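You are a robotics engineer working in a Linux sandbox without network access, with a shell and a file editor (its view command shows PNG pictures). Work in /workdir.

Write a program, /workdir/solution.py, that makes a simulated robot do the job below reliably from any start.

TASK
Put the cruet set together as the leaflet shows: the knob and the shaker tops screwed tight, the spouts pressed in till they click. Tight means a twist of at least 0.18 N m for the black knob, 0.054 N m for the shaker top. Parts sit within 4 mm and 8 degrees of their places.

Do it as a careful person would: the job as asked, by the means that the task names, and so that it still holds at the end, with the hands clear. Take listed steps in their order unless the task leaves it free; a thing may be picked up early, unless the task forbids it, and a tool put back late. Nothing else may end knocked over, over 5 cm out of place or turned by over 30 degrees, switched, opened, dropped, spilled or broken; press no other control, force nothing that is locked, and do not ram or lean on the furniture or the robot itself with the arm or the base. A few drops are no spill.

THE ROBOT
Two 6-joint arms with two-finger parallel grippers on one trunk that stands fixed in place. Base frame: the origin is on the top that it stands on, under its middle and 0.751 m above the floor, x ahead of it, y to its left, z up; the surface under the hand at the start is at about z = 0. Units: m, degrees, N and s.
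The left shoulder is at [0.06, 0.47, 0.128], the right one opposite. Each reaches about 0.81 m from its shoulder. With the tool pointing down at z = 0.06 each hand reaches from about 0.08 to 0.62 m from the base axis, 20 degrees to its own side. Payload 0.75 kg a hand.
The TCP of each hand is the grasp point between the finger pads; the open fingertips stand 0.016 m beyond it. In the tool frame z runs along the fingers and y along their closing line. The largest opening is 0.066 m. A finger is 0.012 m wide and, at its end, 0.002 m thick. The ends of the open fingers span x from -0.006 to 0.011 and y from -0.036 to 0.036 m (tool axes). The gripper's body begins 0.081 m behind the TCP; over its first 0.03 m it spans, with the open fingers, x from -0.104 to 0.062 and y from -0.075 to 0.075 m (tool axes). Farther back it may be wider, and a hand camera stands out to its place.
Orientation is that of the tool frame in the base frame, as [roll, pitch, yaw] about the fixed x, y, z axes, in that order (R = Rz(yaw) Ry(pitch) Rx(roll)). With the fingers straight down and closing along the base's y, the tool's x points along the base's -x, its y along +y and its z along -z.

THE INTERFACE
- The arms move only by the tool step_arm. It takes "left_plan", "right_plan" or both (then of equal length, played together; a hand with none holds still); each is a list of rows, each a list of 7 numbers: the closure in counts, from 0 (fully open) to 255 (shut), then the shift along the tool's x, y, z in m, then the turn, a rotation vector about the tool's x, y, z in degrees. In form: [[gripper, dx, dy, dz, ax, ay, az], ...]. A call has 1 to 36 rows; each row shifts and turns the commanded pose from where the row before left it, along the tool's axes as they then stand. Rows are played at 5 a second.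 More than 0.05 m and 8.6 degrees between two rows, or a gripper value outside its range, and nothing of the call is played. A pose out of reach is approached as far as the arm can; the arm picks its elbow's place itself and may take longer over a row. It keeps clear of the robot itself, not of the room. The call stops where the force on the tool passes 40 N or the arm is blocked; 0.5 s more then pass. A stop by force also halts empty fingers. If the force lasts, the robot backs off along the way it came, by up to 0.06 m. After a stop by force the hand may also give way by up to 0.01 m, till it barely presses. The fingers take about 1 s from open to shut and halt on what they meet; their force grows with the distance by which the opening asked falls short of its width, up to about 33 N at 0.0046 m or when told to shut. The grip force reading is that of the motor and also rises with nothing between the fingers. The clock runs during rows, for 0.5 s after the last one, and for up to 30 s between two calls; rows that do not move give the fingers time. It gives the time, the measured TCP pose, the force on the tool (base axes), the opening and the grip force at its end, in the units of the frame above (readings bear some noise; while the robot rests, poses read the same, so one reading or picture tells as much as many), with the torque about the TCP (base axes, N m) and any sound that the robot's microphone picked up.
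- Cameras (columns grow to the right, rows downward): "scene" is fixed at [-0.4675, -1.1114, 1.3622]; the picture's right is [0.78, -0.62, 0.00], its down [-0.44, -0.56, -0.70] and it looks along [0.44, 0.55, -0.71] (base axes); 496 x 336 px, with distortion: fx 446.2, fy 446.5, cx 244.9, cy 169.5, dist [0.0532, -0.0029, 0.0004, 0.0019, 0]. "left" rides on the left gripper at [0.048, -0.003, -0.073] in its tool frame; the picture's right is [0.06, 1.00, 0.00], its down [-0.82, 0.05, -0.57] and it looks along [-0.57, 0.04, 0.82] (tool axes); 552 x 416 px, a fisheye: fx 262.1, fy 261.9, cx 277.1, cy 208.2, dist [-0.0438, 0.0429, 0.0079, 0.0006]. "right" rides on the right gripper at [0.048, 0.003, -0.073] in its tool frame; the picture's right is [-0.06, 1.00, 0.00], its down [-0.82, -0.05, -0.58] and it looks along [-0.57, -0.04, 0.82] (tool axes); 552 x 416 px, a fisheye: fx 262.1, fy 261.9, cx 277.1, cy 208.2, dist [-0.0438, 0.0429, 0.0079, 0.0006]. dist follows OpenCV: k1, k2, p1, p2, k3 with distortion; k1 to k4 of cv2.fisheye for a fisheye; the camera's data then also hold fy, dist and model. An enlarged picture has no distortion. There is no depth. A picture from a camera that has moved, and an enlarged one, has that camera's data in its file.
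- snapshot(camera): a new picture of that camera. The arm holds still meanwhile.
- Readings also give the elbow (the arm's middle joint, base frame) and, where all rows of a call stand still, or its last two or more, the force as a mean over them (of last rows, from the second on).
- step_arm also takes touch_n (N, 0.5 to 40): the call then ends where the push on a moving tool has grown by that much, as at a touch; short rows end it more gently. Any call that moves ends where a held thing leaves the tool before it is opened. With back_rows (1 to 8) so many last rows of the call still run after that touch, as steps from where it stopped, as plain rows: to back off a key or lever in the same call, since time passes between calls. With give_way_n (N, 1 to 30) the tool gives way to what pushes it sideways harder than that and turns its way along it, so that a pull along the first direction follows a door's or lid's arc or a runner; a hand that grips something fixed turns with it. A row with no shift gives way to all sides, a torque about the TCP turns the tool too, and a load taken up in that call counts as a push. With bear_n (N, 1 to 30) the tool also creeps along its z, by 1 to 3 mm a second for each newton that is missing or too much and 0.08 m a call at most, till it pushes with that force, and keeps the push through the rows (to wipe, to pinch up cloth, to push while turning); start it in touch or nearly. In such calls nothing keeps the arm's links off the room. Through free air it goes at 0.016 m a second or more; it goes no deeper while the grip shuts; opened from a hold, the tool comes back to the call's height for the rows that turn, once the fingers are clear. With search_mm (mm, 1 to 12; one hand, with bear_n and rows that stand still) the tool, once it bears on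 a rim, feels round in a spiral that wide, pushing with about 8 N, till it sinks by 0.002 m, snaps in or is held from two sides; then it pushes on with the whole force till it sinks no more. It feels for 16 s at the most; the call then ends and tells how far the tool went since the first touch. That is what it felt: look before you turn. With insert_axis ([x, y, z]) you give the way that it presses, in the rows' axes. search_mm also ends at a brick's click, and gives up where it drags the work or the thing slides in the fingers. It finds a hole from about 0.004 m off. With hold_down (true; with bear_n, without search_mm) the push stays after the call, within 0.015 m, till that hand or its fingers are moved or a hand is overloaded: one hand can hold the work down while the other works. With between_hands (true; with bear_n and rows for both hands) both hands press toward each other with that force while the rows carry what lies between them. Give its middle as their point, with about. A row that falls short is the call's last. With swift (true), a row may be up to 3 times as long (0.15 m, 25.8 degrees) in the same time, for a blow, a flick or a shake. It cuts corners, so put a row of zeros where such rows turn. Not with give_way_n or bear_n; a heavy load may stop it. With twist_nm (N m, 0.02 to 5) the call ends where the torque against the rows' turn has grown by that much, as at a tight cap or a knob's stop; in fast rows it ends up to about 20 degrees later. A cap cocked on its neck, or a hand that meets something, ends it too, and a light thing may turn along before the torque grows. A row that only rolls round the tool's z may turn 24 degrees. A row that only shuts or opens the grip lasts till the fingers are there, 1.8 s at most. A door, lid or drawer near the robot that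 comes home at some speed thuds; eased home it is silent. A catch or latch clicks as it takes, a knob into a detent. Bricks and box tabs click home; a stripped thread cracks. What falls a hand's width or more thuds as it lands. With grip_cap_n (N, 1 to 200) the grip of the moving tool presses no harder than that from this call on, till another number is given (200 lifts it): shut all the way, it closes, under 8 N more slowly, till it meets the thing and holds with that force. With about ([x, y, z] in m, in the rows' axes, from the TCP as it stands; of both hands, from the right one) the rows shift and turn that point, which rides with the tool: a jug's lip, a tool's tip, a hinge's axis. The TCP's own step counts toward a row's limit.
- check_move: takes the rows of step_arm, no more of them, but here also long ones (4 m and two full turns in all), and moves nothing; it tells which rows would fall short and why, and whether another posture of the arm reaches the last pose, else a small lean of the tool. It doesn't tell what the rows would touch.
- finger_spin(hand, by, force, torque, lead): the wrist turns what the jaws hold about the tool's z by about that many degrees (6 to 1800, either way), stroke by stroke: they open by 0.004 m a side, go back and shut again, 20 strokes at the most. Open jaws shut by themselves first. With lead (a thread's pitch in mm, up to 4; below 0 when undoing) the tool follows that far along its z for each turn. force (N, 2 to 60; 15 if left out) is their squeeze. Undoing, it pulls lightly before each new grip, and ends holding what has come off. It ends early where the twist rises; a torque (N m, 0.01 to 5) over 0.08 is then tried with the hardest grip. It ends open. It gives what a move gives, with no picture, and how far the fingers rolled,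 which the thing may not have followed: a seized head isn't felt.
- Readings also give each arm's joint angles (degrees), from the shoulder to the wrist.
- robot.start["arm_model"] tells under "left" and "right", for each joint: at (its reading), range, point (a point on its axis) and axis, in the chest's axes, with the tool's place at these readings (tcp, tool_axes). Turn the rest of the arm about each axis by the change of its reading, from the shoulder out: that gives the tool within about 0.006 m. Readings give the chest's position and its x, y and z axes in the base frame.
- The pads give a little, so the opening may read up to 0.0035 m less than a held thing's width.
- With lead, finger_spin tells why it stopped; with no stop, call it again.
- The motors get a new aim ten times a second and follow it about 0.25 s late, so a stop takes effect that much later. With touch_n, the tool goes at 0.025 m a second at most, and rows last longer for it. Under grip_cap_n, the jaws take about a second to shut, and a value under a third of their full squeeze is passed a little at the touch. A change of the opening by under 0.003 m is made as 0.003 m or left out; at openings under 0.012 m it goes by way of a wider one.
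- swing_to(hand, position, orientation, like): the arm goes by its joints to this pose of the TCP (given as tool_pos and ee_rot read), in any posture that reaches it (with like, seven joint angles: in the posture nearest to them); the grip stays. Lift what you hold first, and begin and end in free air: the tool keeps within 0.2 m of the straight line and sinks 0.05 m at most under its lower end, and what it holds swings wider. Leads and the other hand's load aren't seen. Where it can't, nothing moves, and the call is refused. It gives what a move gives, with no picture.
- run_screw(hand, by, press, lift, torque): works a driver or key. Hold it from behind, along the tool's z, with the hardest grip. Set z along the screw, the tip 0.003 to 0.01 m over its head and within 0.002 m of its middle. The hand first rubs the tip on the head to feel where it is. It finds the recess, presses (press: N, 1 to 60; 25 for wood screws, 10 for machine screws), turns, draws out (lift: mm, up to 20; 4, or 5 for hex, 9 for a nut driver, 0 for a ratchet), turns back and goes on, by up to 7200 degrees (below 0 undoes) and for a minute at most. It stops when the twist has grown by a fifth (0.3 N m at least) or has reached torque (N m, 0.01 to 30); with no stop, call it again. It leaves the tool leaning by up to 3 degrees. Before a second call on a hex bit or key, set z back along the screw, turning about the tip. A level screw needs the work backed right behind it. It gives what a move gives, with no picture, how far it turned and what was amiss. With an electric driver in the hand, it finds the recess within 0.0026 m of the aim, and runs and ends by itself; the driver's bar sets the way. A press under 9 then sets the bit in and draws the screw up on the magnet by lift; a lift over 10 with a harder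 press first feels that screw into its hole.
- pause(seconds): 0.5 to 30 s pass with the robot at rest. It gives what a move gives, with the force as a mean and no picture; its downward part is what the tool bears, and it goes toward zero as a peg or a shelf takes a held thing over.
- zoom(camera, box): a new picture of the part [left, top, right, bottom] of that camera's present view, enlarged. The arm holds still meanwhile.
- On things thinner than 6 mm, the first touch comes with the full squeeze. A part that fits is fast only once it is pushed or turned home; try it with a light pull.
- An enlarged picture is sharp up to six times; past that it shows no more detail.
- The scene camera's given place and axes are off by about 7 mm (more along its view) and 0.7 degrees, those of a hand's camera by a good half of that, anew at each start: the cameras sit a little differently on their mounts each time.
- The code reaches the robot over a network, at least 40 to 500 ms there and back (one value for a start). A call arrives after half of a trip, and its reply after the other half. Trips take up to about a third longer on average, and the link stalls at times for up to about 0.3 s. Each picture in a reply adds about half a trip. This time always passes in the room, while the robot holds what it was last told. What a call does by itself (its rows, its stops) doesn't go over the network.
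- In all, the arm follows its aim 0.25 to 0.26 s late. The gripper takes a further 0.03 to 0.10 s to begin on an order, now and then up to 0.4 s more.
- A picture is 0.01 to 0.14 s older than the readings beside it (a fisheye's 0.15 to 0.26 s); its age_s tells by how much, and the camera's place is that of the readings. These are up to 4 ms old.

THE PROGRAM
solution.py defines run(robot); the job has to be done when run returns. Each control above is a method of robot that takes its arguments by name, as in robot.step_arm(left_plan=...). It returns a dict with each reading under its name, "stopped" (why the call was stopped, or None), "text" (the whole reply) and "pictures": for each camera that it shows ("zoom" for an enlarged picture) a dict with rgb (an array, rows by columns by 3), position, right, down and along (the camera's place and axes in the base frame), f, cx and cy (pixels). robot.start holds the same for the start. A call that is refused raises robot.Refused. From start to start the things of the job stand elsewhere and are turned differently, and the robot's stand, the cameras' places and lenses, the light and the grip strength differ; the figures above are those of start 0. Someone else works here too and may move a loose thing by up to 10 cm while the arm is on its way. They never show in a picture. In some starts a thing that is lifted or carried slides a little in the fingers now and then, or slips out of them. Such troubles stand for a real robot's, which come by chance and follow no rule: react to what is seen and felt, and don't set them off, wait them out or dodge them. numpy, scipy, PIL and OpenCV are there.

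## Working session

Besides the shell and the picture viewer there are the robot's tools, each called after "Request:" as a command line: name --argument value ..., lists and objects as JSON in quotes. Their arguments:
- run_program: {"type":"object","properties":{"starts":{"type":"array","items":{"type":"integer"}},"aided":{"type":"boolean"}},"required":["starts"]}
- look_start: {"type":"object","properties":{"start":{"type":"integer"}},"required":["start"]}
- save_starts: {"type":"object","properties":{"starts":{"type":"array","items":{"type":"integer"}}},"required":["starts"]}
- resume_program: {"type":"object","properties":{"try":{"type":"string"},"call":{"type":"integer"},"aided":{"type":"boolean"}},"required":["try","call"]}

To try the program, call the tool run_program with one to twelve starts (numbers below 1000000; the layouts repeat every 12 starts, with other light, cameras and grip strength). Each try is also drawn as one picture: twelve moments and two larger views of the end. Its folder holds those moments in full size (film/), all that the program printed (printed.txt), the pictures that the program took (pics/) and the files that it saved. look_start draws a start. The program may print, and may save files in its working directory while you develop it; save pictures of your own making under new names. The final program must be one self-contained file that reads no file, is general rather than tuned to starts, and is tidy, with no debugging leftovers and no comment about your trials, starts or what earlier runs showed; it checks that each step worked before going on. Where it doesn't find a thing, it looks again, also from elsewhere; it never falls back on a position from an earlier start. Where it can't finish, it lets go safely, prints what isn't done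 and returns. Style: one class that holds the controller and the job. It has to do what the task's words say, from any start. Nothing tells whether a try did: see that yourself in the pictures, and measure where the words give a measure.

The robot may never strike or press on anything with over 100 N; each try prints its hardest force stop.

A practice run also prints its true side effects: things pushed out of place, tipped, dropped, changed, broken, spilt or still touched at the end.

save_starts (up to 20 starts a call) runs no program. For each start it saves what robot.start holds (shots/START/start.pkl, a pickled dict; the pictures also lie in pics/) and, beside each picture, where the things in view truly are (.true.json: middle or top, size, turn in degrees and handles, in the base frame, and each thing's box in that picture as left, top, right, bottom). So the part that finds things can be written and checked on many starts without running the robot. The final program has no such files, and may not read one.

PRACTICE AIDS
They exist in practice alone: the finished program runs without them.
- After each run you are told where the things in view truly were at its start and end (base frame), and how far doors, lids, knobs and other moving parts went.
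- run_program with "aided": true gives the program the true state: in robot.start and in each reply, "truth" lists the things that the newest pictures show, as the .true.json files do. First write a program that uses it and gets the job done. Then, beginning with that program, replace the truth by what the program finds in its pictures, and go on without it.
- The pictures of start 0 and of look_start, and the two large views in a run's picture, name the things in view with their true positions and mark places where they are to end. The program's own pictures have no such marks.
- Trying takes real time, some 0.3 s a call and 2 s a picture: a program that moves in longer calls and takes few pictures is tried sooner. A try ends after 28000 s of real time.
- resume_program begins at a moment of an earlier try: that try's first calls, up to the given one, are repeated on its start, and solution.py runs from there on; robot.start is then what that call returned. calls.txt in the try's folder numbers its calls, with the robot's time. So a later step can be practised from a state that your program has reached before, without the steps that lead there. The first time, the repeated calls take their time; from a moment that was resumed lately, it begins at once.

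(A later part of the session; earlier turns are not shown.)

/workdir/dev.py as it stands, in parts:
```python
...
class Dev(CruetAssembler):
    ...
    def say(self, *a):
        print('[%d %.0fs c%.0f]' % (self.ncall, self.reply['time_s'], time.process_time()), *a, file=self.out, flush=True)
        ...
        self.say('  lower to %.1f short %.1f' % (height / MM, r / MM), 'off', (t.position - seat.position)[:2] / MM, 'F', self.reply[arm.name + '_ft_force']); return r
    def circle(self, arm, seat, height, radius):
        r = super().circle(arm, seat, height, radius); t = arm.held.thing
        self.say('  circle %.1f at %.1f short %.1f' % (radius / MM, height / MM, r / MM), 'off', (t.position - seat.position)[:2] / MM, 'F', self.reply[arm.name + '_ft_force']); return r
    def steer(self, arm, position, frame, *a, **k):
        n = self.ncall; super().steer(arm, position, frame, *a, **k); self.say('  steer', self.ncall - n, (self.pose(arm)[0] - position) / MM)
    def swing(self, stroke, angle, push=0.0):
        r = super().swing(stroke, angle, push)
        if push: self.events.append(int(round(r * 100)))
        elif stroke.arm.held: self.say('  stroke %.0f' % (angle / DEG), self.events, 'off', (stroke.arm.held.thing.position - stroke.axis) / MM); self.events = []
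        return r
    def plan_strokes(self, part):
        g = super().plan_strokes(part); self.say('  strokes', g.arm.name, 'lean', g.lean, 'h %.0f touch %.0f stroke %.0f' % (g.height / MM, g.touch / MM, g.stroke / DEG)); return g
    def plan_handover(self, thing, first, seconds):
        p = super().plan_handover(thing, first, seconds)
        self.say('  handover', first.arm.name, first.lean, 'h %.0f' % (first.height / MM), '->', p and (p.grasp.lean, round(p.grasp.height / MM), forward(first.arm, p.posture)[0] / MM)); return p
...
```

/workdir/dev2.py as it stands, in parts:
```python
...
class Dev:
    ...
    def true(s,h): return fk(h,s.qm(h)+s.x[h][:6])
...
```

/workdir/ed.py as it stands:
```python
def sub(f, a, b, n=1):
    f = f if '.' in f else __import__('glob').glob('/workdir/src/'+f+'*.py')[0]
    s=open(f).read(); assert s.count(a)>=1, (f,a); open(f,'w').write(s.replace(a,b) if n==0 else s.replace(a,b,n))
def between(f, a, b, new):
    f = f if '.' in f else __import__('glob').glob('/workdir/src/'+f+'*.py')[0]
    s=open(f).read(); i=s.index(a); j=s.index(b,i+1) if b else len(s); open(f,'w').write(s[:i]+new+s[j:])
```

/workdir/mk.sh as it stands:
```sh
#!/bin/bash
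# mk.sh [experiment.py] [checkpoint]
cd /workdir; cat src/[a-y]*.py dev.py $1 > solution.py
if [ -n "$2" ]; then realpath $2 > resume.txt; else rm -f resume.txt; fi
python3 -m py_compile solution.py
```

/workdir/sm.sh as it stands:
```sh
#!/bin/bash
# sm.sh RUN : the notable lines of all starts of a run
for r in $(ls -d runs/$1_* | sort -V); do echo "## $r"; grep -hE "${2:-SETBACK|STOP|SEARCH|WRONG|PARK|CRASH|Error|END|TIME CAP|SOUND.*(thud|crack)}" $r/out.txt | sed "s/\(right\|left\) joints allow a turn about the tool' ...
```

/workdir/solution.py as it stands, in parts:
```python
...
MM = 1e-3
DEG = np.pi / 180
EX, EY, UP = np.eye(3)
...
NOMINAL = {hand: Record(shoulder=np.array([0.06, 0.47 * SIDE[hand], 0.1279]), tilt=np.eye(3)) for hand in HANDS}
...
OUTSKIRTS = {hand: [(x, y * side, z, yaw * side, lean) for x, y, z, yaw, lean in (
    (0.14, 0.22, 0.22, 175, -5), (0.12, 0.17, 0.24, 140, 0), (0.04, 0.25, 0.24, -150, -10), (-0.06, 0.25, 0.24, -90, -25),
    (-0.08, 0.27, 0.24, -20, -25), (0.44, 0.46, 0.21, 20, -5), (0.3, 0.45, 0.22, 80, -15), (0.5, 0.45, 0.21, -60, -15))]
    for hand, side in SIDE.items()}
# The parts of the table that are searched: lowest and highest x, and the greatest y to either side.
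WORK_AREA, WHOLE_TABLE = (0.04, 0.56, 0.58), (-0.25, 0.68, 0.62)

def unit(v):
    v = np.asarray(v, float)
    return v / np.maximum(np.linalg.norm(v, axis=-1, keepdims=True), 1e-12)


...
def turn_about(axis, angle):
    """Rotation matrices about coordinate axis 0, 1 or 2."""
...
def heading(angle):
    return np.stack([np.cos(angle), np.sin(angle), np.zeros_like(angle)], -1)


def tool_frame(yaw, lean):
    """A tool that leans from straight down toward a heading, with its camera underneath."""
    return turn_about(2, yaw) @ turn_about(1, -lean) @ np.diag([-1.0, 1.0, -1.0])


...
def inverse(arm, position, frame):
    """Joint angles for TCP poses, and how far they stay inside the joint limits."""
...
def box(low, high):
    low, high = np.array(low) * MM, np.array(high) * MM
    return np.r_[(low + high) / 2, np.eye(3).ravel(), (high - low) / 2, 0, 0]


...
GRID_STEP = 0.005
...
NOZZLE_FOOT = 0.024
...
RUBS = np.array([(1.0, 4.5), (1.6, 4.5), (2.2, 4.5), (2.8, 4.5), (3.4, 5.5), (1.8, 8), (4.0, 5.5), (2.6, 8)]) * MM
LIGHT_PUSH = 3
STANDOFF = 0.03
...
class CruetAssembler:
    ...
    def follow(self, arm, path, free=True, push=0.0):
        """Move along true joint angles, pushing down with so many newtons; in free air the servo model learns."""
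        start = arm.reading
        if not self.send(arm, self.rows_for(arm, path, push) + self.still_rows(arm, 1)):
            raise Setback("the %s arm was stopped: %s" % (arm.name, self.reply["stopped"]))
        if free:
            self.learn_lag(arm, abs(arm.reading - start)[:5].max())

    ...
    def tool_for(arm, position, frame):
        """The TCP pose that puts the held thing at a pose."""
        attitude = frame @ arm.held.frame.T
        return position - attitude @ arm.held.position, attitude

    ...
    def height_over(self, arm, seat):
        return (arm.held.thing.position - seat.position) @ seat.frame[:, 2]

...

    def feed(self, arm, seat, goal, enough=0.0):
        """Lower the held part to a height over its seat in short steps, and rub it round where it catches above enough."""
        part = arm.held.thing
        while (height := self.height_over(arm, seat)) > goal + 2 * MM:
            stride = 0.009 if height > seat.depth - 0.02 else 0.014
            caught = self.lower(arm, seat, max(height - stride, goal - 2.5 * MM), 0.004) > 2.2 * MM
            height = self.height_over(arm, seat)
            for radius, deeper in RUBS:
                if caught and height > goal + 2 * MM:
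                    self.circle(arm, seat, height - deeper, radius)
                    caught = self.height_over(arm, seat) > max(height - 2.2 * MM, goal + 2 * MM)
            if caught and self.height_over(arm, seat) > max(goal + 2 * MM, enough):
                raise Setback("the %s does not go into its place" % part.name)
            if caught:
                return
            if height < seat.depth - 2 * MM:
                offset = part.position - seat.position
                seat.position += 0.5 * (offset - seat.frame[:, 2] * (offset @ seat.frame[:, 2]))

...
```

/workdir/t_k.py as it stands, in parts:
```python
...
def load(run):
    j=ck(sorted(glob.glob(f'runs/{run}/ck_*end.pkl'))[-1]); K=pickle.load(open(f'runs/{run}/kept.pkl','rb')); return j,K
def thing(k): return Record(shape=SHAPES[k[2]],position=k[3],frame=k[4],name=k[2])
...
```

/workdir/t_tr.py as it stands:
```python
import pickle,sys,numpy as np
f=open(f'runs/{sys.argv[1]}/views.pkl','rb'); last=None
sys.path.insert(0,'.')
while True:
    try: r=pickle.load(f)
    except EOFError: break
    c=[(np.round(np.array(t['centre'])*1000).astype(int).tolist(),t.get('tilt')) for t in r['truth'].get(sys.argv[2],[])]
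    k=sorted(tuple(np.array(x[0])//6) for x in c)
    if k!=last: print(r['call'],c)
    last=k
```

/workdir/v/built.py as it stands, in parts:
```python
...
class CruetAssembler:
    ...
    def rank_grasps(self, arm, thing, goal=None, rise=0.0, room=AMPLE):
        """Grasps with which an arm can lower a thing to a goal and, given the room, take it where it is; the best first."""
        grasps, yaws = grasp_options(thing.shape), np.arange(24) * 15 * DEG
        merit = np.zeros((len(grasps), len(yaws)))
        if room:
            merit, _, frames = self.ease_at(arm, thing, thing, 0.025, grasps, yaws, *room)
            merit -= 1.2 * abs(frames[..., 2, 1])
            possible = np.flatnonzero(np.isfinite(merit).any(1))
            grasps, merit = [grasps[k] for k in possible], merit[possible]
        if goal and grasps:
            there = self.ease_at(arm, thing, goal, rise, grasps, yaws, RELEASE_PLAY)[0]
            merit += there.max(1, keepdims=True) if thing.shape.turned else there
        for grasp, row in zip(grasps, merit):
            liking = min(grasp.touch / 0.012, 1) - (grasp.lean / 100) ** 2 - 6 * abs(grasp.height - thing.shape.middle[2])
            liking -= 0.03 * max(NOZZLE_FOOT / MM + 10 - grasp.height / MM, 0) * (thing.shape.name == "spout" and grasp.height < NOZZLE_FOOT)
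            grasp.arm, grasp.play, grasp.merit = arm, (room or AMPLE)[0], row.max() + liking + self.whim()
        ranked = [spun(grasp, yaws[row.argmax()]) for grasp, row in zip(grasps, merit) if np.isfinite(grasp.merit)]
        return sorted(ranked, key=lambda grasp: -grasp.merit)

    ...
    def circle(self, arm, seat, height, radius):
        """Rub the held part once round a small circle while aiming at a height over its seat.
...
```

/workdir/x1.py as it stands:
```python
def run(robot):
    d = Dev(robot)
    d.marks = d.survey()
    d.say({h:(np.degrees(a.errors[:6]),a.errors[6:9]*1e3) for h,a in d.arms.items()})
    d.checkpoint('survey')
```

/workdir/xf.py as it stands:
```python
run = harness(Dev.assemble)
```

```bash
cd /workdir && grep -n -m3 -E 'SETBACK' runs/045_start33/out.txt | cut -c1-150; awk '/===== rack 0/,/DONE rack/' runs/045_start33/out.txt | grep -E 'lower|circle|sight_in|SETBACK|DONE|seen|inspect' | sed 's/ [0-9]*s c[0-9]*\]/]/; s/ sh \[.*//' | cut -c1-140 | tail -42; sed -n '/^def stand\|"stand"/,+8p' src/a_x_shapes.py | head -40
```

```text
61:[161 411s c117] SETBACK the rack does not go into its place @ fit_part>feed
199:[431 979s c144] SETBACK the knob does not sit in its place @ fit_part
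274:[555 1270s c179] SETBACK the vinegar does not go into its place @ fit_part>feed
[151]   lower to 32.2 short -0.8 off [ 0.5 -0. ] F [0.4, -0.3, -0.8]
[152]   lower to 17.4 short -0.8 off [-0.   0.2] F [0.9, -0.4, -1.7]
[153]   lower to 2.5 short 4.2 off [ 0.6 -0.9] F [-0.1, 2.5, 4.8]
[154]   circle 1.0 at 2.2 short 4.6 off [-0.  -1.5] F [-3.8, 6.1, 2.9]
[155]   circle 1.6 at 2.2 short 4.5 off [ 0.4 -1.4] F [2.5, -2.5, 0.1]
[156]   circle 2.2 at 2.2 short 4.4 off [ 0.3 -1.6] F [-3.0, 4.0, 2.2]
[157]   circle 2.8 at 2.2 short 4.4 off [ 0.1 -1.8] F [-2.8, 4.4, 2.3]
[158]   circle 3.4 at 1.2 short 5.6 off [ 1.1 -2.1] F [2.7, -1.5, 1.2]
[159]   circle 1.8 at -1.3 short 8.0 off [ 0.5 -3.2] F [-3.4, 7.1, 6.0]
[160]   circle 4.0 at 1.2 short 5.5 off [-0.4 -2.6] F [2.2, -1.4, 0.8]
[161]   circle 2.6 at -1.3 short 8.0 off [ 1.  -3.5] F [-3.3, 4.3, 5.7]
[161] SETBACK the rack does not go into its place @ fit_part>feed
[167]    inspect set merit 0.29 lead 0.00 sup 0.67 d [ 1.8 -3.2 -0.3] tilt 0 
[174]    sight_in rack sup 0.69 n 616 d [-1.8 -1.9  0.1] rot [-0.1 -0.3  0.2]
[178]    sight_in rack sup 0.66 n 1083 d [-2.6  0.7  1.4] rot [-0.1 -0.3  0.2]
[182]   lower to 134.5 short 0.1 off [ 0.4 -0.6] F [0.8, -0.9, -0.5]
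[183]   lower to 125.6 short 0.3 off [-0.6 -0.2] F [-0.6, -1.0, -0.3]
[184]   lower to 117.0 short 4.6 off [ 0.5 -0.8] F [-1.1, 5.9, 10.1]
[185]   circle 1.0 at 117.0 short 0.5 off [-0.4 -0.7] F [-3.4, 2.5, -3.1]
[186]   lower to 103.5 short 0.9 off [ 1.3 -0. ] F [-0.2, 0.8, -1.0]
[187]   lower to 90.4 short -0.2 off [0.  0.4] F [1.7, -0.6, -1.2]
[188]   lower to 76.1 short 0.4 off [0.5 0.3] F [1.1, -0.4, -0.7]
[189]   lower to 62.6 short 0.5 off [ 0.1 -0.2] F [-0.6, -0.1, -1.1]
[190]   lower to 49.1 short 0.7 off [ 0.2 -0.5] F [0.2, -0.9, -1.6]
[191]   lower to 35.8 short -2.3 off [ 0.4 -0.6] F [0.6, 0.1, -1.3]
[192]   lower to 19.4 short 0.4 off [ 0.5 -0. ] F [0.1, -0.4, -0.9]
[193]   lower to 5.9 short 1.8 off [ 0.4 -1. ] F [-1.0, 1.6, 1.1]
[194]   lower to -2.5 short 8.2 off [-0.1 -0.9] F [-1.7, 10.1, 11.7]
[195]   circle 1.0 at 1.2 short 4.3 off [-0.5 -2. ] F [-2.7, 3.4, 2.8]
[196]   circle 1.6 at 1.2 short 3.8 off [-0.9 -2.3] F [-3.8, 4.3, 1.6]
[197]   circle 2.2 at 1.2 short 3.5 off [-1.3 -2.7] F [1.7, -1.1, 0.3]
[198]   circle 2.8 at 1.2 short 3.1 off [-1.4 -2.3] F [3.6, -5.1, -0.9]
[199]   circle 3.4 at 0.2 short 3.9 off [-1.  -3.1] F [-5.0, 4.2, 0.1]
[200]   circle 1.8 at -2.3 short 5.7 off [-2.1 -3.9] F [-3.3, 3.8, 3.5]
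[201]   lower to -2.5 short 5.8 off [-0.8 -2.7] F [-6.2, 7.5, 4.7]
[202]   circle 1.0 at -1.2 short 4.3 off [-0.9 -2.9] F [2.8, -2.6, 0.6]
[203]   circle 1.6 at -1.2 short 4.2 off [-2.1 -3.3] F [-3.9, 4.2, 1.4]
[204]   circle 2.2 at -1.2 short 3.7 off [-2.4 -3.4] F [-4.0, 2.3, 0.7]
[205]   circle 2.8 at -1.2 short 3.5 off [-2.3 -2.9] F [-2.6, 1.1, 0.2]
[206]   circle 3.4 at -2.2 short 4.1 off [-2.3 -3.8] F [2.2, -4.5, 0.9]
[210]   seen height 1.6
[210] DONE rack rack [1, 1, 0] t0
    flat_shape("stand", "wood",
               [box_edges((-87, -120, 0), (63, 120, 20), 6), box_edges((-80, -113, 14), (56, 113, 20), 6, True)],
               [box((-87, -120, 0), (63, 120, 14)), box((-87, -120, 14), (-80, 120, 20)), box((56, -120, 14), (63, 120, 20)),
                box((-87, -120, 14), (63, -113, 20)), box((-87, 113, 14), (63, 120, 20)), cone(14, 182, 4)], 6, 0.35,
               itertools.product(range(-66, 50, 18), range(-99, 100, 18), [14]),
               post=[(4, 14), (4, 167), (3.8, 168), (3.8, 180.5), (2.7, 182), (0, 182)]),
    flat_shape("rack", "steel",
               [box_edges((-79, -112, 28), (55, 112, 32), 5, standing=False)]
               + [hole_edges(radius, 28, 32, 4, (x, y)) for x, y, radius in RACK_HOLES.values()],
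LARGE_THINGS = ("stand", "rack")
SMALL_THINGS = ("stem", "collar", "knob", "oil", "vinegar", "spout 1", "spout 2", "salt", "pepper", "sugar",
                "top 1", "top 2", "top 3", "pot", "liner", "lid", "dipper")
LEAFLET_LEAN, LEAFLET_WIDTH = 30 * DEG, 420


def shape_of(name):
    return SHAPES[name.rstrip(" 123")]

TOLD_BY_OUTLINE = {"stand": 0.58, "rack": 0.62, "set": 0.58, "stem": 0.72}
SOCKET_FLOOR = 0.028


def middle_of(thing):
    return thing.position + thing.frame @ thing.shape.middle


def belief(shifts, turns, axes=np.eye(3)):
GRIP_BANDS = {"stand": [(150, 180, 4)], "rack": [(33, 52, 12)], "stem": [(35, 95, 11)], "collar": [(0, 10, 16)],
              "knob": [(14, 29, 17)], "oil": BOTTLE_BANDS, "vinegar": BOTTLE_BANDS, "spout": [(25, 44, 3.9), (12, 23, 12.5), (2, 12, 8.1)],
              "salt": CASTER_BANDS, "pepper": CASTER_BANDS, "sugar": CASTER_BANDS, "top": [(0, 13, 17)],
              "pot": [(15, 46, 18)], "liner": [(20, 54, 14)], "lid": [(7, 15, 16)], "dipper": [(26, 42, 7.5)]}

# The leaflet's steps: the part, what carries it, its place on that and how deep it goes in (mm).
STEPS = {name: Record(name=name, carrier=carrier, place=np.array(place) * MM, depth=depth * MM) for name, carrier, place, depth in (
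    ("rack", "stand", (0, 0, 14), 140), ("stem", "stand", (0, 0, 66), 116), ("collar", "stand", (0, 0, 161), 21),
    ("knob", "stand", (0, 0, 171), 11), ("oil", "rack", (22, 70, 0), 32), ("vinegar", "rack", (22, -70, 0), 32),
```

```bash
cd /workdir && sed -n '/^SURROUNDS\|^UNSEEN\|^ROBOT_SOLIDS\|^BASE_GUARD\|^# /,+3p' src/a_world.py | tail -42 | cut -c1-170; ls shots | tr '\n' ' '; python3 -c "
import cv2,numpy as np,glob
f=[sorted(glob.glob('shots/%d/pics/*scene.png'%s))[0] for s in (0,1,2,3,4,5)]
im=[cv2.imread(x) for x in f]
cv2.imwrite('v/t.jpg',np.vstack([np.hstack(im[:3]),np.hstack(im[3:])]))"
```

```text
# A solid is one row: centre (3), frame (9), half sizes (3), radius at the bottom and the top.
def box(low, high):
    low, high = np.array(low) * MM, np.array(high) * MM
    return np.r_[(low + high) / 2, np.eye(3).ravel(), (high - low) / 2, 0, 0]
ROBOT_SOLIDS = np.array(
    [box((-2000, -2000, -200), (2000, 2000, 0)), cone(0, 95, 52),
     rod_between(np.array([0, 0, 0.07]), np.array([-0.17, 0, 0.64]), 0.025)]
    + [solid for y in (-470, 470) for solid in (cone(0, 12, 108, at=(60, y)), cone(0, 160, 68, at=(60, y)))])
# The robot refuses to bring a hand, as its motors read it, this near to the arm's own base.
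BASE_GUARD = {hand: cone(0, 60, 63, 78, at=(68, 470 * SIDE[hand])) for hand in HANDS}
GUARD_MARGIN = 0.031
# What the arms keep out of until the table has been looked at.
UNSEEN = np.array([box((60, -560, 0), (560, 560, 125)), box((170, -80, 0), (400, 80, 185)),
                   box((520, -300, 0), (800, 140, 130)), box((590, -300, 0), (800, 140, 275))])
# What lies round the work area, and the housings behind the arms' bases, are never looked at.
SURROUNDS = np.array([box((-300, -1200, 0), (1200, -630, 300)), box((-300, 630, 0), (1200, 1200, 300)),
0 1 10 11 2 3 4 5 6 7 8 9 
```

View /workdir/v/t.jpg

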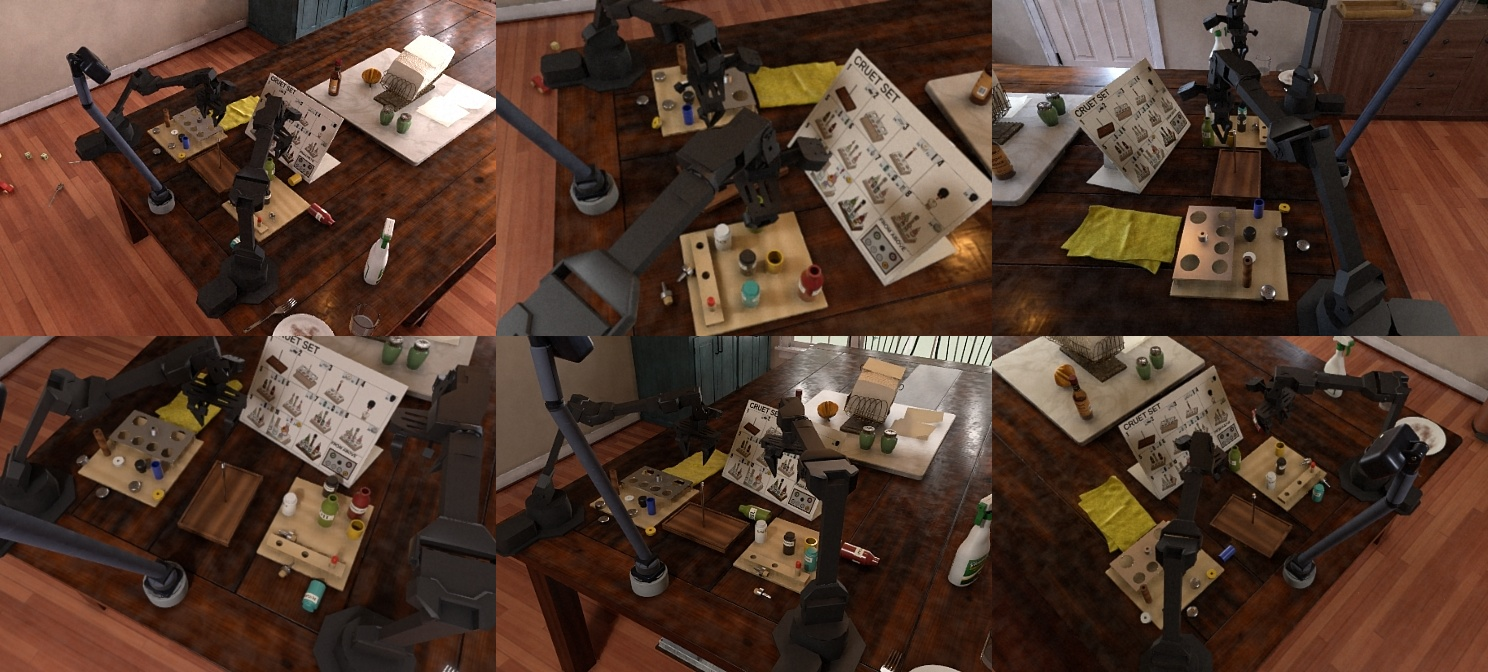

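```bash
cd /workdir && sed -n '/^SURROUNDS/,+4p' src/a_world.py | cut -c1-170; python3 -c "
import json,glob,collections
N=collections.defaultdict(list)
for f in glob.glob('shots/*/pics/*.true.json'):
    d=json.load(open(f)); L=d if isinstance(d,list) else d.get('things',d)
    for t in L: N[t['name']].append((f.split('/')[1],t.get('centre')))
for n,v in N.items(): print(n,len(v),v[0])
" | cut -c1-120 | tail -12; sed -n '/def table_grid/,/^$/p;/def find_things/,/^$/p' src/c_where.py src/c_vision.py
```

```text
SURROUNDS = np.array([box((-300, -1200, 0), (1200, -630, 300)), box((-300, 630, 0), (1200, 1200, 300)),
                      box((700, -700, 0), (1200, 700, 300)),
                      box((-220, -630, 0), (-10, -330, 150)), box((-220, 330, 0), (-10, 630, 150))])


white collar 36 ('3', [0.261, 0.338, 0.015])
oil bottle 36 ('3', [0.344, -0.281, 0.064])
vinegar bottle 36 ('3', [0.399, -0.345, 0.064])
salt caster 36 ('3', [0.33, -0.18, 0.044])
pepper caster 36 ('3', [0.432, -0.258, 0.044])
sugar caster 36 ('3', [0.131, -0.326, 0.018])
mustard pot 36 ('3', [0.337, -0.36, 0.033])
blue liner 36 ('3', [0.272, 0.204, 0.037])
mustard lid 36 ('3', [0.21, 0.163, 0.018])
mustard dipper 36 ('3', [0.219, -0.34, 0.05])
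black knob 36 ('3', [0.269, 0.26, 0.027])
pouring spout 72 ('3', [0.169, -0.245, 0.013])
    def table_grid(self, views, area=WORK_AREA, known=()):
        """A grid over the table, with the colour that each picture shows at each point unless a known thing explains it."""
        points = np.stack(np.meshgrid(np.arange(area[0], area[1], GRID_STEP), np.arange(-area[2], area[2], GRID_STEP),
                                      GRID_LEVELS, indexing="ij"), -1)
        known, seen = np.vstack([ROBOT_SOLIDS[3:]] + [self.solids_of(self.things[name]) for name in known]), []
        for view in views:
            coarse = points[1::3, 1::3, 1:2]
            clear = self.unblocked(view, coarse.reshape(-1, 3), ROBOT_SOLIDS[1:]).reshape(coarse.shape[:3])
            clear = np.pad(np.kron(clear, np.ones((3, 3, 1), np.float32)), ((0, 2), (0, 2), (0, 0)))
            weight = ndimage.minimum_filter(clear, (3, 3, 1))[:len(points), :points.shape[1]]
            weight = np.float32(weight / norm(points - view.centre) ** 2 * (norm(points - view.centre) < 0.6))
            pixels = project(view, points).reshape(len(points), -1, 2)
            weight *= self.sample(self.silhouette(view, known), pixels).reshape(weight.shape) == 0
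            seen.append((view, weight, self.sample(view.rgb, pixels).reshape(points.shape)[weight > 0]))
        return Record(points=points, seen=seen, votes={})

    def find_things(self, names, grid, sure, refuted):
        """Look for things anywhere in a grid's pictures; the best fits take their places first, unsure ones after a close look."""
        shapes = [shape_of(name).name for name in names]
        fits = [fit for kind in dict.fromkeys(shapes) for fit in self.candidates(SHAPES[kind], shapes.count(kind), grid, sure)]
        for fit in sorted(fits, key=lambda fit: -fit.merit):
            fit.name = next((name for name in names if shape_of(name) is fit.shape and name not in self.things), None)
            tried = [norm(middle_of(fit) - place) for shape, place in refuted if shape is fit.shape]
            if fit.name and fit.merit > DOUBTFUL and len(tried) < 4 and min(tried, default=1) > 0.008 \
                    and self.overlap(fit, self.scenery()) < 0.007:
                self.things[fit.name] = fit
                if fit.merit < sure and not self.inspect(fit):
                    refuted.append((fit.shape, middle_of(self.things.pop(fit.name))))
```

```bash
cd /workdir && cat > t_top.py <<'E'
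import cv2,numpy as np,glob,json,sys
out=[]
for s in map(int,sys.argv[1:]):
    f=sorted(glob.glob('shots/%d/pics/*scene.png'%s))[0]; c=json.load(open(f.replace('.png','.json'))); im=cv2.imread(f)
    X,Y=np.meshgrid(np.linspace(1.1,-.3,350),np.linspace(1.1,-1.1,550),indexing='ij'); P=np.stack([X,Y,0*X],-1)-c['position']
    l=P@np.array([c['right'],c['down'],c['along']]).T
    u=l[...,:2]/l[...,2:]; r2=(u**2).sum(-1,keepdims=True); d=c.get('dist',[0]*5); u=u*(1+d[0]*r2+d[1]*r2**2)*c['f']+[c['cx'],c['cy']]
    u[l[...,2]<=0]=-1
    o=cv2.remap(im,u[...,0].astype('f4'),u[...,1].astype('f4'),cv2.INTER_LINEAR)
    px=lambda x,y:(int((1.1-y)*250),int((1.1-x)*250))
    cv2.rectangle(o,px(.7,.63),px(-.25,-.63),(0,255,255),1)
    for y in (.47,-.47): cv2.circle(o,px(.06,y),int(.72*250),(255,255,0),1)
    cv2.putText(o,str(s),(4,14),0,.5,(0,255,0),1); out.append(o)
cv2.imwrite('v/t.jpg',np.vstack([np.hstack(out[i:i+3]) for i in range(0,len(out),3)]))
E
python3 t_top.py 0 2 4 5 6 7 8 9 10
```

```text
(no output)
```

View /workdir/v/t.jpg

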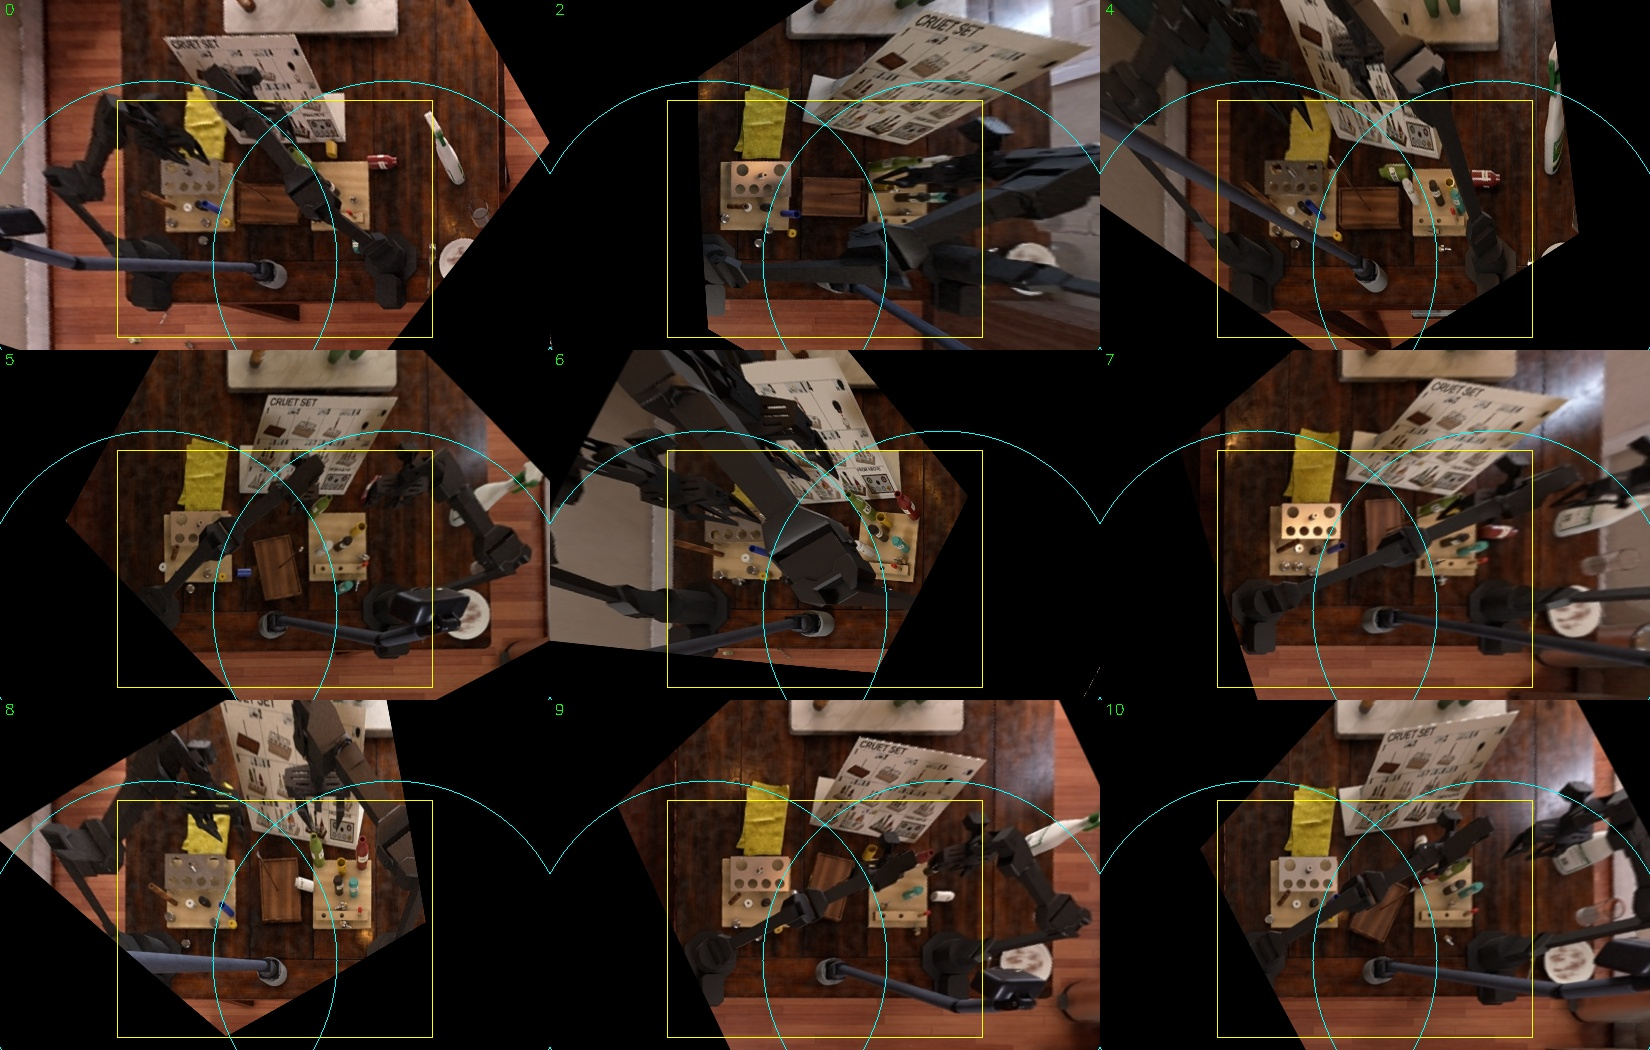

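```bash
cd /workdir && for s in 26 33 34 35 36 37; do echo "# $s"; awk '/===== knob 0/,/DONE knob/' runs/045_start$s/out.txt | grep -E 'stroke |seen|SETBACK|inspect set' | tail -5 | sed 's/ [0-9]*s c[0-9]*\]/]/' | cut -c1-150; done; sed -n '/def find_leaflet/,/^$/p' src/c_*.py | tail -12
```

```text
# 26
[329]   stroke 325 [4, 7, 1, 7] off [-1.4 -2.2 -0.4]
[354]   stroke 325 [5, 2, 2, 3, 6, 2, 2, 5, 5, 6, 7, 4, 4, 2, 3, 4] off [-0.5 -0.  -1.5]
[377]   stroke 325 [-4, 3, 0, 2, 7, 1, 5, 5, 4, 2, 6, 5, 6, 4, 3, 2] off [-0.5  0.3 -1.6]
[389]   stroke 76 [0, 7, 6, 26, 38] off [ 1.  -0.5 -0.5]
[393]   seen height -1.1
# 33
[463]    inspect set merit 0.38 lead 0.00 sup 0.70 d [-0.4  1.4 -0.9] tilt 0 
[464]   seen height -0.1
[464]   strokes right lean 0 h 16 touch 11 stroke 325
[475]   stroke 22 [4, 80] off [-3.6  1.  -0. ]
[480]   seen height 0.2
# 34
[400]    inspect set merit 0.60 lead 0.00 sup 0.70 d [-0.1 -0.5 -1.4] tilt 0 
[402]   seen height -0.1
[402]   strokes left lean 0 h 22 touch 15 stroke 320
[413]   stroke 22 [4, 64] off [ 0.2  1.1 -0.7]
[417]   seen height -0.2
# 35
[303]   stroke 325 [2, 7, 4, -2] off [ 0.9  2.  -0.9]
[326]   stroke 325 [0, 1, 7, 1, -2, 1, 8, 3, 5, 3, 3, 0, 2, 4, 6, 2] off [-0.3  0.7 -1.6]
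[349]   stroke 325 [0, 7, 3, -1, 3, 1, 7, 8, 4, 3, 4, 1, 3, 4, 4, 4] off [ 1.3  0.5 -0.4]
[361]   stroke 76 [0, 6, 3, 14, 35] off [ 0.1  1.3 -0.3]
[366]   seen height -1.2
# 36
[338]   stroke 325 [5, 4, -2, 5] off [-0.7  1.8 -1.1]
[357]   stroke 325 [2, 7, 3, 3, 0, 6, 1, 2, 3, 3, 7, 5] off [-0.3 -0.1 -1.3]
[380]   stroke 325 [1, 4, 3, 3, 7, 6, 0, 0, 0, 2, 2, 5, 6, 2, 1, 5] off [-0.1 -0.3  2.4]
[396]   stroke 176 [1, 6, 4, 1, 8, 4, 5, 10, 44] off [ 0.1 -0.5 -1.1]
[400]   seen height -1.0
# 37
[300]   stroke 325 [6, 2, 1, -2] off [-0.2  0.8 -1.1]
[322]   stroke 325 [2, 0, 3, 7, 2, 0, 8, 4, 3, 4, 7, 8, 6, 6, 2] off [-0.4  1.  -1.9]
[345]   stroke 325 [-1, 4, 1, 6, 8, 3, 3, 2, 7, 4, 3, 4, 6, 4, 3, 6] off [-0.8  1.1 -1.4]
[358]   stroke 98 [5, 2, 5, 5, 21, 33] off [-0.8  1.5 -0.4]
[362]   seen height -1.0
        face = marks[level[mark, :, k]] @ frames[k] / MM
        depth, across = np.median(face[:, 0]), np.median(face[:, 1]) + np.arange(-450, 451, 5)
        foot = depth * np.tan(LEAFLET_LEAN)
        strip = np.array(list(itertools.product([depth], across, foot + np.arange(15, 120, 15)))) * MM @ frames[k].T
        paper = np.zeros(len(strip))
        for view in views:
            bright = self.tones(self.sample(view.rgb, project(view, strip)[None])[0])[:, 0] - view.arm.light[0] > -0.6
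            paper += (bright - 0.6) * self.unblocked(view, strip, ROBOT_SOLIDS)
        fill = np.convolve(np.sign(paper).reshape(len(across), -1).sum(1), np.ones(LEAFLET_WIDTH // 5), "same")
        middles = across[fill > fill.max() - 10]
        solid = box((depth - 2, middles.min() - LEAFLET_WIDTH / 2 - 5, foot), (depth + 200, middles.max() + LEAFLET_WIDTH / 2 + 5, foot + 315))
        return placed_solids([solid], np.zeros(3), frames[k])
```

```bash
cd /workdir && for s in 33 34; do echo "# $s"; awk '/===== knob 0/,/===== knob 1/' runs/045_start$s/out.txt | grep -E 'stroke |seen|SETBACK|inspect set|register|see_in' | tail -9 | sed 's/ [0-9]*s c[0-9]*\]/]/; s/ sh \[.*//' | cut -c1-150; done; awk '/DONE knob/,/pick/' runs/045_start26/out.txt | head -8 | cut -c1-150; python3 t_tr.py runs/045_start34 stand | tail -8 | cut -c1-120
```

```text
# 33
[351]   stroke 320 [5, 2, 6, 4] off [ 0.2 -0.4 -0. ]
[362]   stroke 320 [4, 3, 2, 4] off [-5.7  2.6 -1.2]
[382]   stroke 320 [1, 2, 6, 2, 2, 0, 1, 1, 6, 0, 3, 4, 7] off [-0.7 -2.  -1.5]
[406]   stroke 320 [-1, 3, 5, 4, 2, 4, 5, 5, 1, 2, 0, 3, 5, 6, 2, 8] off [-0.6 -1.3 -0. ]
[425]   stroke 218 [0, 2, 1, 1, 3, 2, 4, 4, 2, 11, 13, 32] off [-0.8 -0.6 -0.5]
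[429]    register collar sup 0.27 n 57 d [-0.  0. -0.] rot [-0. -0.  0.]
[431]    register collar sup 0.27 n 58 d [-0.  0.  0.] rot [-0.  0.  0.]
[431]   seen height inf
[431] SETBACK the knob does not sit in its place @ fit_part
# 34
[289]   stroke 325 [1, 5, 3, 1] off [ 5.4  1.1 -1.2]
[301]   stroke 325 [3, 3, 3, 2] off [-0.4 -0.  -1.4]
[320]   stroke 325 [4, 0, 0, 8, 4, 3, 2, 7, 3, 6, 2, 6] off [-0.8  1.2 -0. ]
[344]   stroke 325 [3, 1, 4, 3, 9, 7, 7, 2, 7, 3, 7, 5, 6, 4, 4, 2] off [-0.6  0.8 -1.4]
[362]   stroke 220 [0, 5, 4, 4, 6, 6, 4, 0, 8, 8, 35] off [-0.6  1.5  0.3]
[366]    register collar sup 0.29 n 56 d [ 0.  0. -0.] rot [-0. -0. -0.]
[368]    register collar sup 0.29 n 56 d [ 0. -0. -0.] rot [-0.  0. -0.]
[368]   seen height inf
[368] SETBACK the knob does not sit in its place @ fit_part
[393 848s c138] DONE knob knob [-1, -1, 0] t0
[393 848s c138] ===== oil 0
[398 862s c140]    inspect set merit 0.11 lead 0.00 sup 0.15 d [2.7 9.7 0. ] tilt 0 
[402 871s c141]    inspect set merit 0.13 lead 0.00 sup 0.17 d [-3.2  8.6  1.7] tilt 0 
[402 871s c141] SEARCH ['set']
[425 915s c148]    inspect set merit 0.49 lead 0.00 sup 0.57 d [ 0.4 -1.4 -2.2] tilt 0 
[425 915s c148] STOCK missing [] set 46
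[429 926s c150]    inspect oil merit 0.59 lead 0.35 sup 0.77 d [-1.7 -0.3  0.6] tilt 0 TRUE [ 0.4 -2.7 -0.5] tilt 0Traceback (most recent call last):
  File "/workdir/t_tr.py", line 2, in <module>
    f=open(f'runs/{sys.argv[1]}/views.pkl','rb'); last=None
FileNotFoundError: [Errno 2] No such file or directory: 'runs/runs/045_start34/views.pkl'
```

```bash
cd /workdir && for s in 26 33 34 35; do echo "# $s"; python3 t_tr.py 045_start$s stand | head -14 | tail -9 | cut -c1-100; done
```

```text
# 26
0 [([310, -5, 91], 0)]
87 [([310, -5, 111], 0)]
89 [([254, 6, 116], 1)]
95 [([255, 3, 91], 0)]
170 [([254, 6, 91], 0)]
322 [([257, 12, 91], 0)]
# 33
0 [([335, 6, 91], 0)]
96 [([335, 5, 113], 1)]
101 [([257, -4, 117], 1)]
103 [([251, -13, 121], 1)]
109 [([252, -13, 91], 0)]
366 [([249, -6, 91], 0)]
386 [([248, -8, 91], 0)]
429 [([244, -10, 91], 0)]
# 34
0 [([253, -4, 91], 0)]
71 [([253, -5, 111], 0)]
76 [([262, 14, 115], 1)]
78 [([258, 2, 122], 0)]
84 [([256, 3, 91], 0)]
182 [([256, -1, 91], 0)]
281 [([262, 6, 91], 0)]
293 [([268, 9, 91], 0)]
366 [([267, 14, 91], 0)]
# 35
0 [([225, 11, 91], 0)]
84 [([223, 13, 111], 1)]
88 [([247, 5, 116], 1)]
94 [([249, 5, 91], 0)]
144 [([248, 7, 91], 0)]
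260 [([254, 7, 91], 0)]
307 [([256, 14, 91], 0)]
553 [([256, 18, 91], 0)]
```

```bash
cd /workdir && cp -r src src_bak5 && cat ed.py && grep -n 'area\b\|WORK_AREA\|WHOLE_TABLE' src/*.py | cut -c1-150
```

```text
def sub(f, a, b, n=1):
    f = f if '.' in f else __import__('glob').glob('/workdir/src/'+f+'*.py')[0]
    s=open(f).read(); assert s.count(a)>=1, (f,a); open(f,'w').write(s.replace(a,b) if n==0 else s.replace(a,b,n))
def between(f, a, b, new):
    f = f if '.' in f else __import__('glob').glob('/workdir/src/'+f+'*.py')[0]
    s=open(f).read(); i=s.index(a); j=s.index(b,i+1) if b else len(s); open(f,'w').write(s[:i]+new+s[j:])
src/a_head.py:59:WORK_AREA, WHOLE_TABLE = (0.04, 0.56, 0.58), (-0.25, 0.68, 0.62)
src/a_world.py:112:# What lies round the work area, and the housings behind the arms' bases, are never looked at.
src/a_x_shapes.py:58:                    area = 2 * np.pi * radius * norm(side) / count / len(points) * MM ** 2
src/a_x_shapes.py:60:                                      np.tile([area, tint], (len(points), 1))])
src/c_vision.py:117:                area = skin[:, 6] * dot(unit(eyes[k] - skin[:, :3]), skin[:, 3:6]) / (shape.spacing * TINT_BAND)
src/c_vision.py:118:                skin, area = skin[area > 0], area[area > 0]
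src/c_vision.py:119:                mix = np.float32(area * (skin[:, 7] == np.arange(len(tints))[:, None]))
src/c_where.py:37:                area = (facing * shape.skin[:, 6])[shown]
src/c_where.py:38:                sums[0] += np.choose(shape.skin[shown, 7].astype(int), match[:, :-12]) @ area, area.sum()
src/c_where.py:55:    def table_grid(self, views, area=WORK_AREA, known=()):
src/c_where.py:57:        points = np.stack(np.meshgrid(np.arange(area[0], area[1], GRID_STEP), np.arange(-area[2], area[2], GRID_STEP),
src/d_survey.py:17:    def take_stock(self, names, views, area, sure):
src/d_survey.py:23:                self.find_things(wanted, self.table_grid(views, area, [name for name in known if name in self.things]), sure, refut
src/d_survey.py:43:        self.take_stock(self.missing(), views, WORK_AREA, SURE)
src/d_survey.py:65:            for (poses, area), arm in itertools.product(((SURVEY, WORK_AREA), (OUTSKIRTS, WHOLE_TABLE)), arms):
src/d_survey.py:72:                    self.take_stock(list(dict.fromkeys(names + self.missing(self.to_do()))), views, area, 1.0)
```

```bash
cd /workdir && cat > e1.py <<'E'
from ed import *
between('a_head', '# The parts of the table that are searched', '\n\ndef unit', '''# The parts of the table that are searched: lowest and highest x, lowest and highest y.
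WORK_AREA, WHOLE_TABLE = (0.04, 0.56, -0.58, 0.58), (-0.12, 0.8, -0.86, 0.62)
''')
sub('a_head', "(0.3, 0.45, 0.22, 80, -15), (0.5, 0.45, 0.21, -60, -15))]", "(0.3, 0.45, 0.22, 80, -15), (0.5, 0.45, 0.21, -60, -15),\n    (0.57, 0.53, 0.2, 45, 5), (0.6, 0.42, 0.2, 70, 10))]")
sub('c_where', "np.arange(area[0], area[1], GRID_STEP), np.arange(-area[2], area[2], GRID_STEP),", "np.arange(*area[:2], GRID_STEP), np.arange(*area[2:], GRID_STEP),")
between('a_world', 'SURROUNDS = ', '\n\n', '''SURROUNDS = np.array([box((-300, -1200, 0), (500, -630, 300)), box((-300, 630, 0), (1200, 1200, 300)),
                      box((900, -1200, 0), (1200, 700, 300)),
                      box((-220, -630, 0), (-10, -330, 150)), box((-220, 330, 0), (-10, 630, 150))])''')
between('f_h', '    def circle(self', '    def feed(', '''    def circle(self, arm, seat, height, radius):
        """Rub the held part once round a small circle while aiming at a height over its seat."""
        position, frame = self.tool_for(arm, seat.position + height * seat.frame[:, 2], seat.frame)
        around = np.vstack([heading(self.random.uniform(0, 2 * np.pi) + np.arange(10) * np.pi / 4), np.zeros(3)]) * radius
        self.follow(arm, inverse(arm, position + around, frame)[0], free=False)

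    def peck(self, arm, seat, angle):
        """Lift the rack's legs off the tray's rim, turn the rack by an angle and lower it again."""
        before, seat.frame = seat.frame, turn_about(2, angle) @ seat.frame
        frames, heights = [before] + [seat.frame] * 5, np.array([9, 11, 11, 7, 2, -2.5]) * MM
        poses = [self.tool_for(arm, seat.position + height * UP, frame) for height, frame in zip(heights, frames)]
        self.follow(arm, [inverse(arm, *pose)[0] for pose in poses], free=False)

''')
sub('f_h', '''            for radius, deeper in RUBS:
                if caught and height > goal + 2 * MM:
                    self.circle(arm, seat, height - deeper, radius)
                    caught''', '''            for (radius, deeper), angle in zip(RUBS, PECKS):
                if caught and height > goal + 2 * MM:
                    if part.name == "rack" and height < 0.012:
                        self.peck(arm, seat, angle)
                    else:
                        self.circle(arm, seat, height - deeper, radius)
                    caught''')
sub('a_x', 'LIGHT_PUSH = 3', '''# Turns, each from the one before, with which the rack is tried in the tray.
PECKS = np.array([1, -2, 3, -4, 5, -6, 7, -8]) * DEG
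LIGHT_PUSH = 3''')
sub('e_g', '''            liking -= 0.03 * max(NOZZLE_FOOT / MM + 10 - grasp.height / MM, 0) * (thing.shape.name == "spout" and grasp.height < NOZZLE_FOOT)
''', '''            if thing.shape.name == "spout" and grasp.height < NOZZLE_FOOT:
                liking -= 0.3 + 30 * (NOZZLE_FOOT - grasp.height)
''')
sub('dev.py', '''        r = super().circle(arm, seat, height, radius); t = arm.held.thing''', '''        super().circle(arm, seat, height, radius); t = arm.held.thing; r = self.height_over(arm, seat) - height''')
sub('dev.py', '    def steer(', '''    def peck(self, arm, seat, angle):
        super().peck(arm, seat, angle); self.say('  peck %.1f height %.1f' % (angle / DEG, self.height_over(arm, seat) / MM), 'F', self.reply[arm.name + '_ft_force'])
    def steer(''')
E
python3 e1.py && ./mk.sh xf.py && python3 - <<'E'
import sys; sys.path.insert(0,'/workdir')
import solution as S, numpy as np
for h in S.HANDS:
    for p in S.OUTSKIRTS[h][-3:]:
        print(h,p, S.inverse(S.NOMINAL[h], np.array(p[:3]), S.tool_frame(p[3]*S.DEG,p[4]*S.DEG))[1]/S.DEG)
E
ls runs/045_start33/ck_* runs/045_start37/ck_08*| tr '\n' ' '; ./sm.sh 045 'SETBACK|SEARCH|STOCK' 120 40 | sed -n '/start33/,/start34/p' | tail -22
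```

```text
left (0.5, 0.45, 0.21, -60.0, -15) 16.83413443218566
left (0.57, 0.53, 0.2, 45.0, 5) 24.560803782667417
left (0.6, 0.42, 0.2, 70.0, 10) 2.317284219399904
right (0.5, -0.45, 0.21, 60.0, -15) 16.83413443218566
right (0.57, -0.53, 0.2, -45.0, 5) 24.560803782667417
right (0.6, -0.42, 0.2, -70.0, 10) 2.317284219399904
runs/045_start33/ck_0083_survey.pkl runs/045_start33/ck_0111_stand.pkl runs/045_start33/ck_0161_setback.pkl runs/045_start33/ck_0210_rack.pkl runs/045_start33/ck_0249_stem.pkl runs/045_start33/ck_0281_collar.pkl runs/045_start33/ck_0431_setback.pkl runs/045_start33/ck_0480_knob.pkl runs/045_start33/ck_0518_oil.pkl runs/045_start33/ck_0555_setback.pkl runs/045_start33/ck_0581_setback.pkl runs/045_start33/ck_0605_vinegar.pkl runs/045_start33/ck_0620_setback.pkl runs/045_start33/ck_0638_setback.pkl runs/045_start33/ck_0656_setback.pkl runs/045_start33/ck_0720_spout1.pkl runs/045_start33/ck_0756_spout2.pkl runs/045_start33/ck_0792_salt.pkl runs/045_start33/ck_0809_setback.pkl runs/045_start33/ck_0854_setback.pkl runs/045_start33/ck_1010_setback.pkl runs/045_start33/ck_1158_setback.pkl runs/045_start33/ck_1301_setback.pkl runs/045_start33/ck_1440_setback.pkl runs/045_start33/ck_1442_end.pkl runs/045_start37/ck_0815_top2.pkl runs/045_start37/ck_0834_setback.pkl [976 2271s c354] STOCK missing ['pepper'] 
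[1010 2380s c388] STOCK missing ['pepper'] 
[1010 2380s c388] SETBACK the pepper is nowhere to be seen @ fit_part>locate
[1016 2409s c390] SEARCH ['pepper']
[1052 2499s c418] STOCK missing ['pepper'] 
[1085 2597s c447] STOCK missing ['pepper'] 
[1123 2701s c482] STOCK missing ['pepper'] 
[1158 2814s c518] STOCK missing ['pepper'] 
[1158 2814s c518] SETBACK the pepper is nowhere to be seen @ fit_part>locate
[1164 2843s c520] SEARCH ['pepper']
[1198 2932s c545] STOCK missing ['pepper'] 
[1234 3045s c577] STOCK missing ['pepper'] 
[1269 3160s c614] STOCK missing ['pepper'] 
[1301 3272s c650] STOCK missing ['pepper'] 
[1301 3272s c650] SETBACK the pepper is nowhere to be seen @ fit_part>locate
[1307 3293s c652] SEARCH ['pepper']
[1340 3380s c682] STOCK missing ['pepper'] 
[1371 3466s c713] STOCK missing ['pepper'] 
[1406 3575s c749] STOCK missing ['pepper'] 
[1440 3675s c783] STOCK missing ['pepper'] 
[1440 3675s c784] SETBACK the pepper is nowhere to be seen @ fit_part>locate
## runs/045_start34
```

```bash
cd /workdir && sed -i 's/(0.6, 0.42, 0.2, 70, 10)/(0.58, 0.42, 0.2, 70, 10)/' src/a_head.py && printf "LAST='rack'\nrun = harness(Dev.assemble)\n" > x1.py && ./mk.sh x1.py runs/045_start33/ck_0111_stand.pkl
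```

```text
(no output)
```

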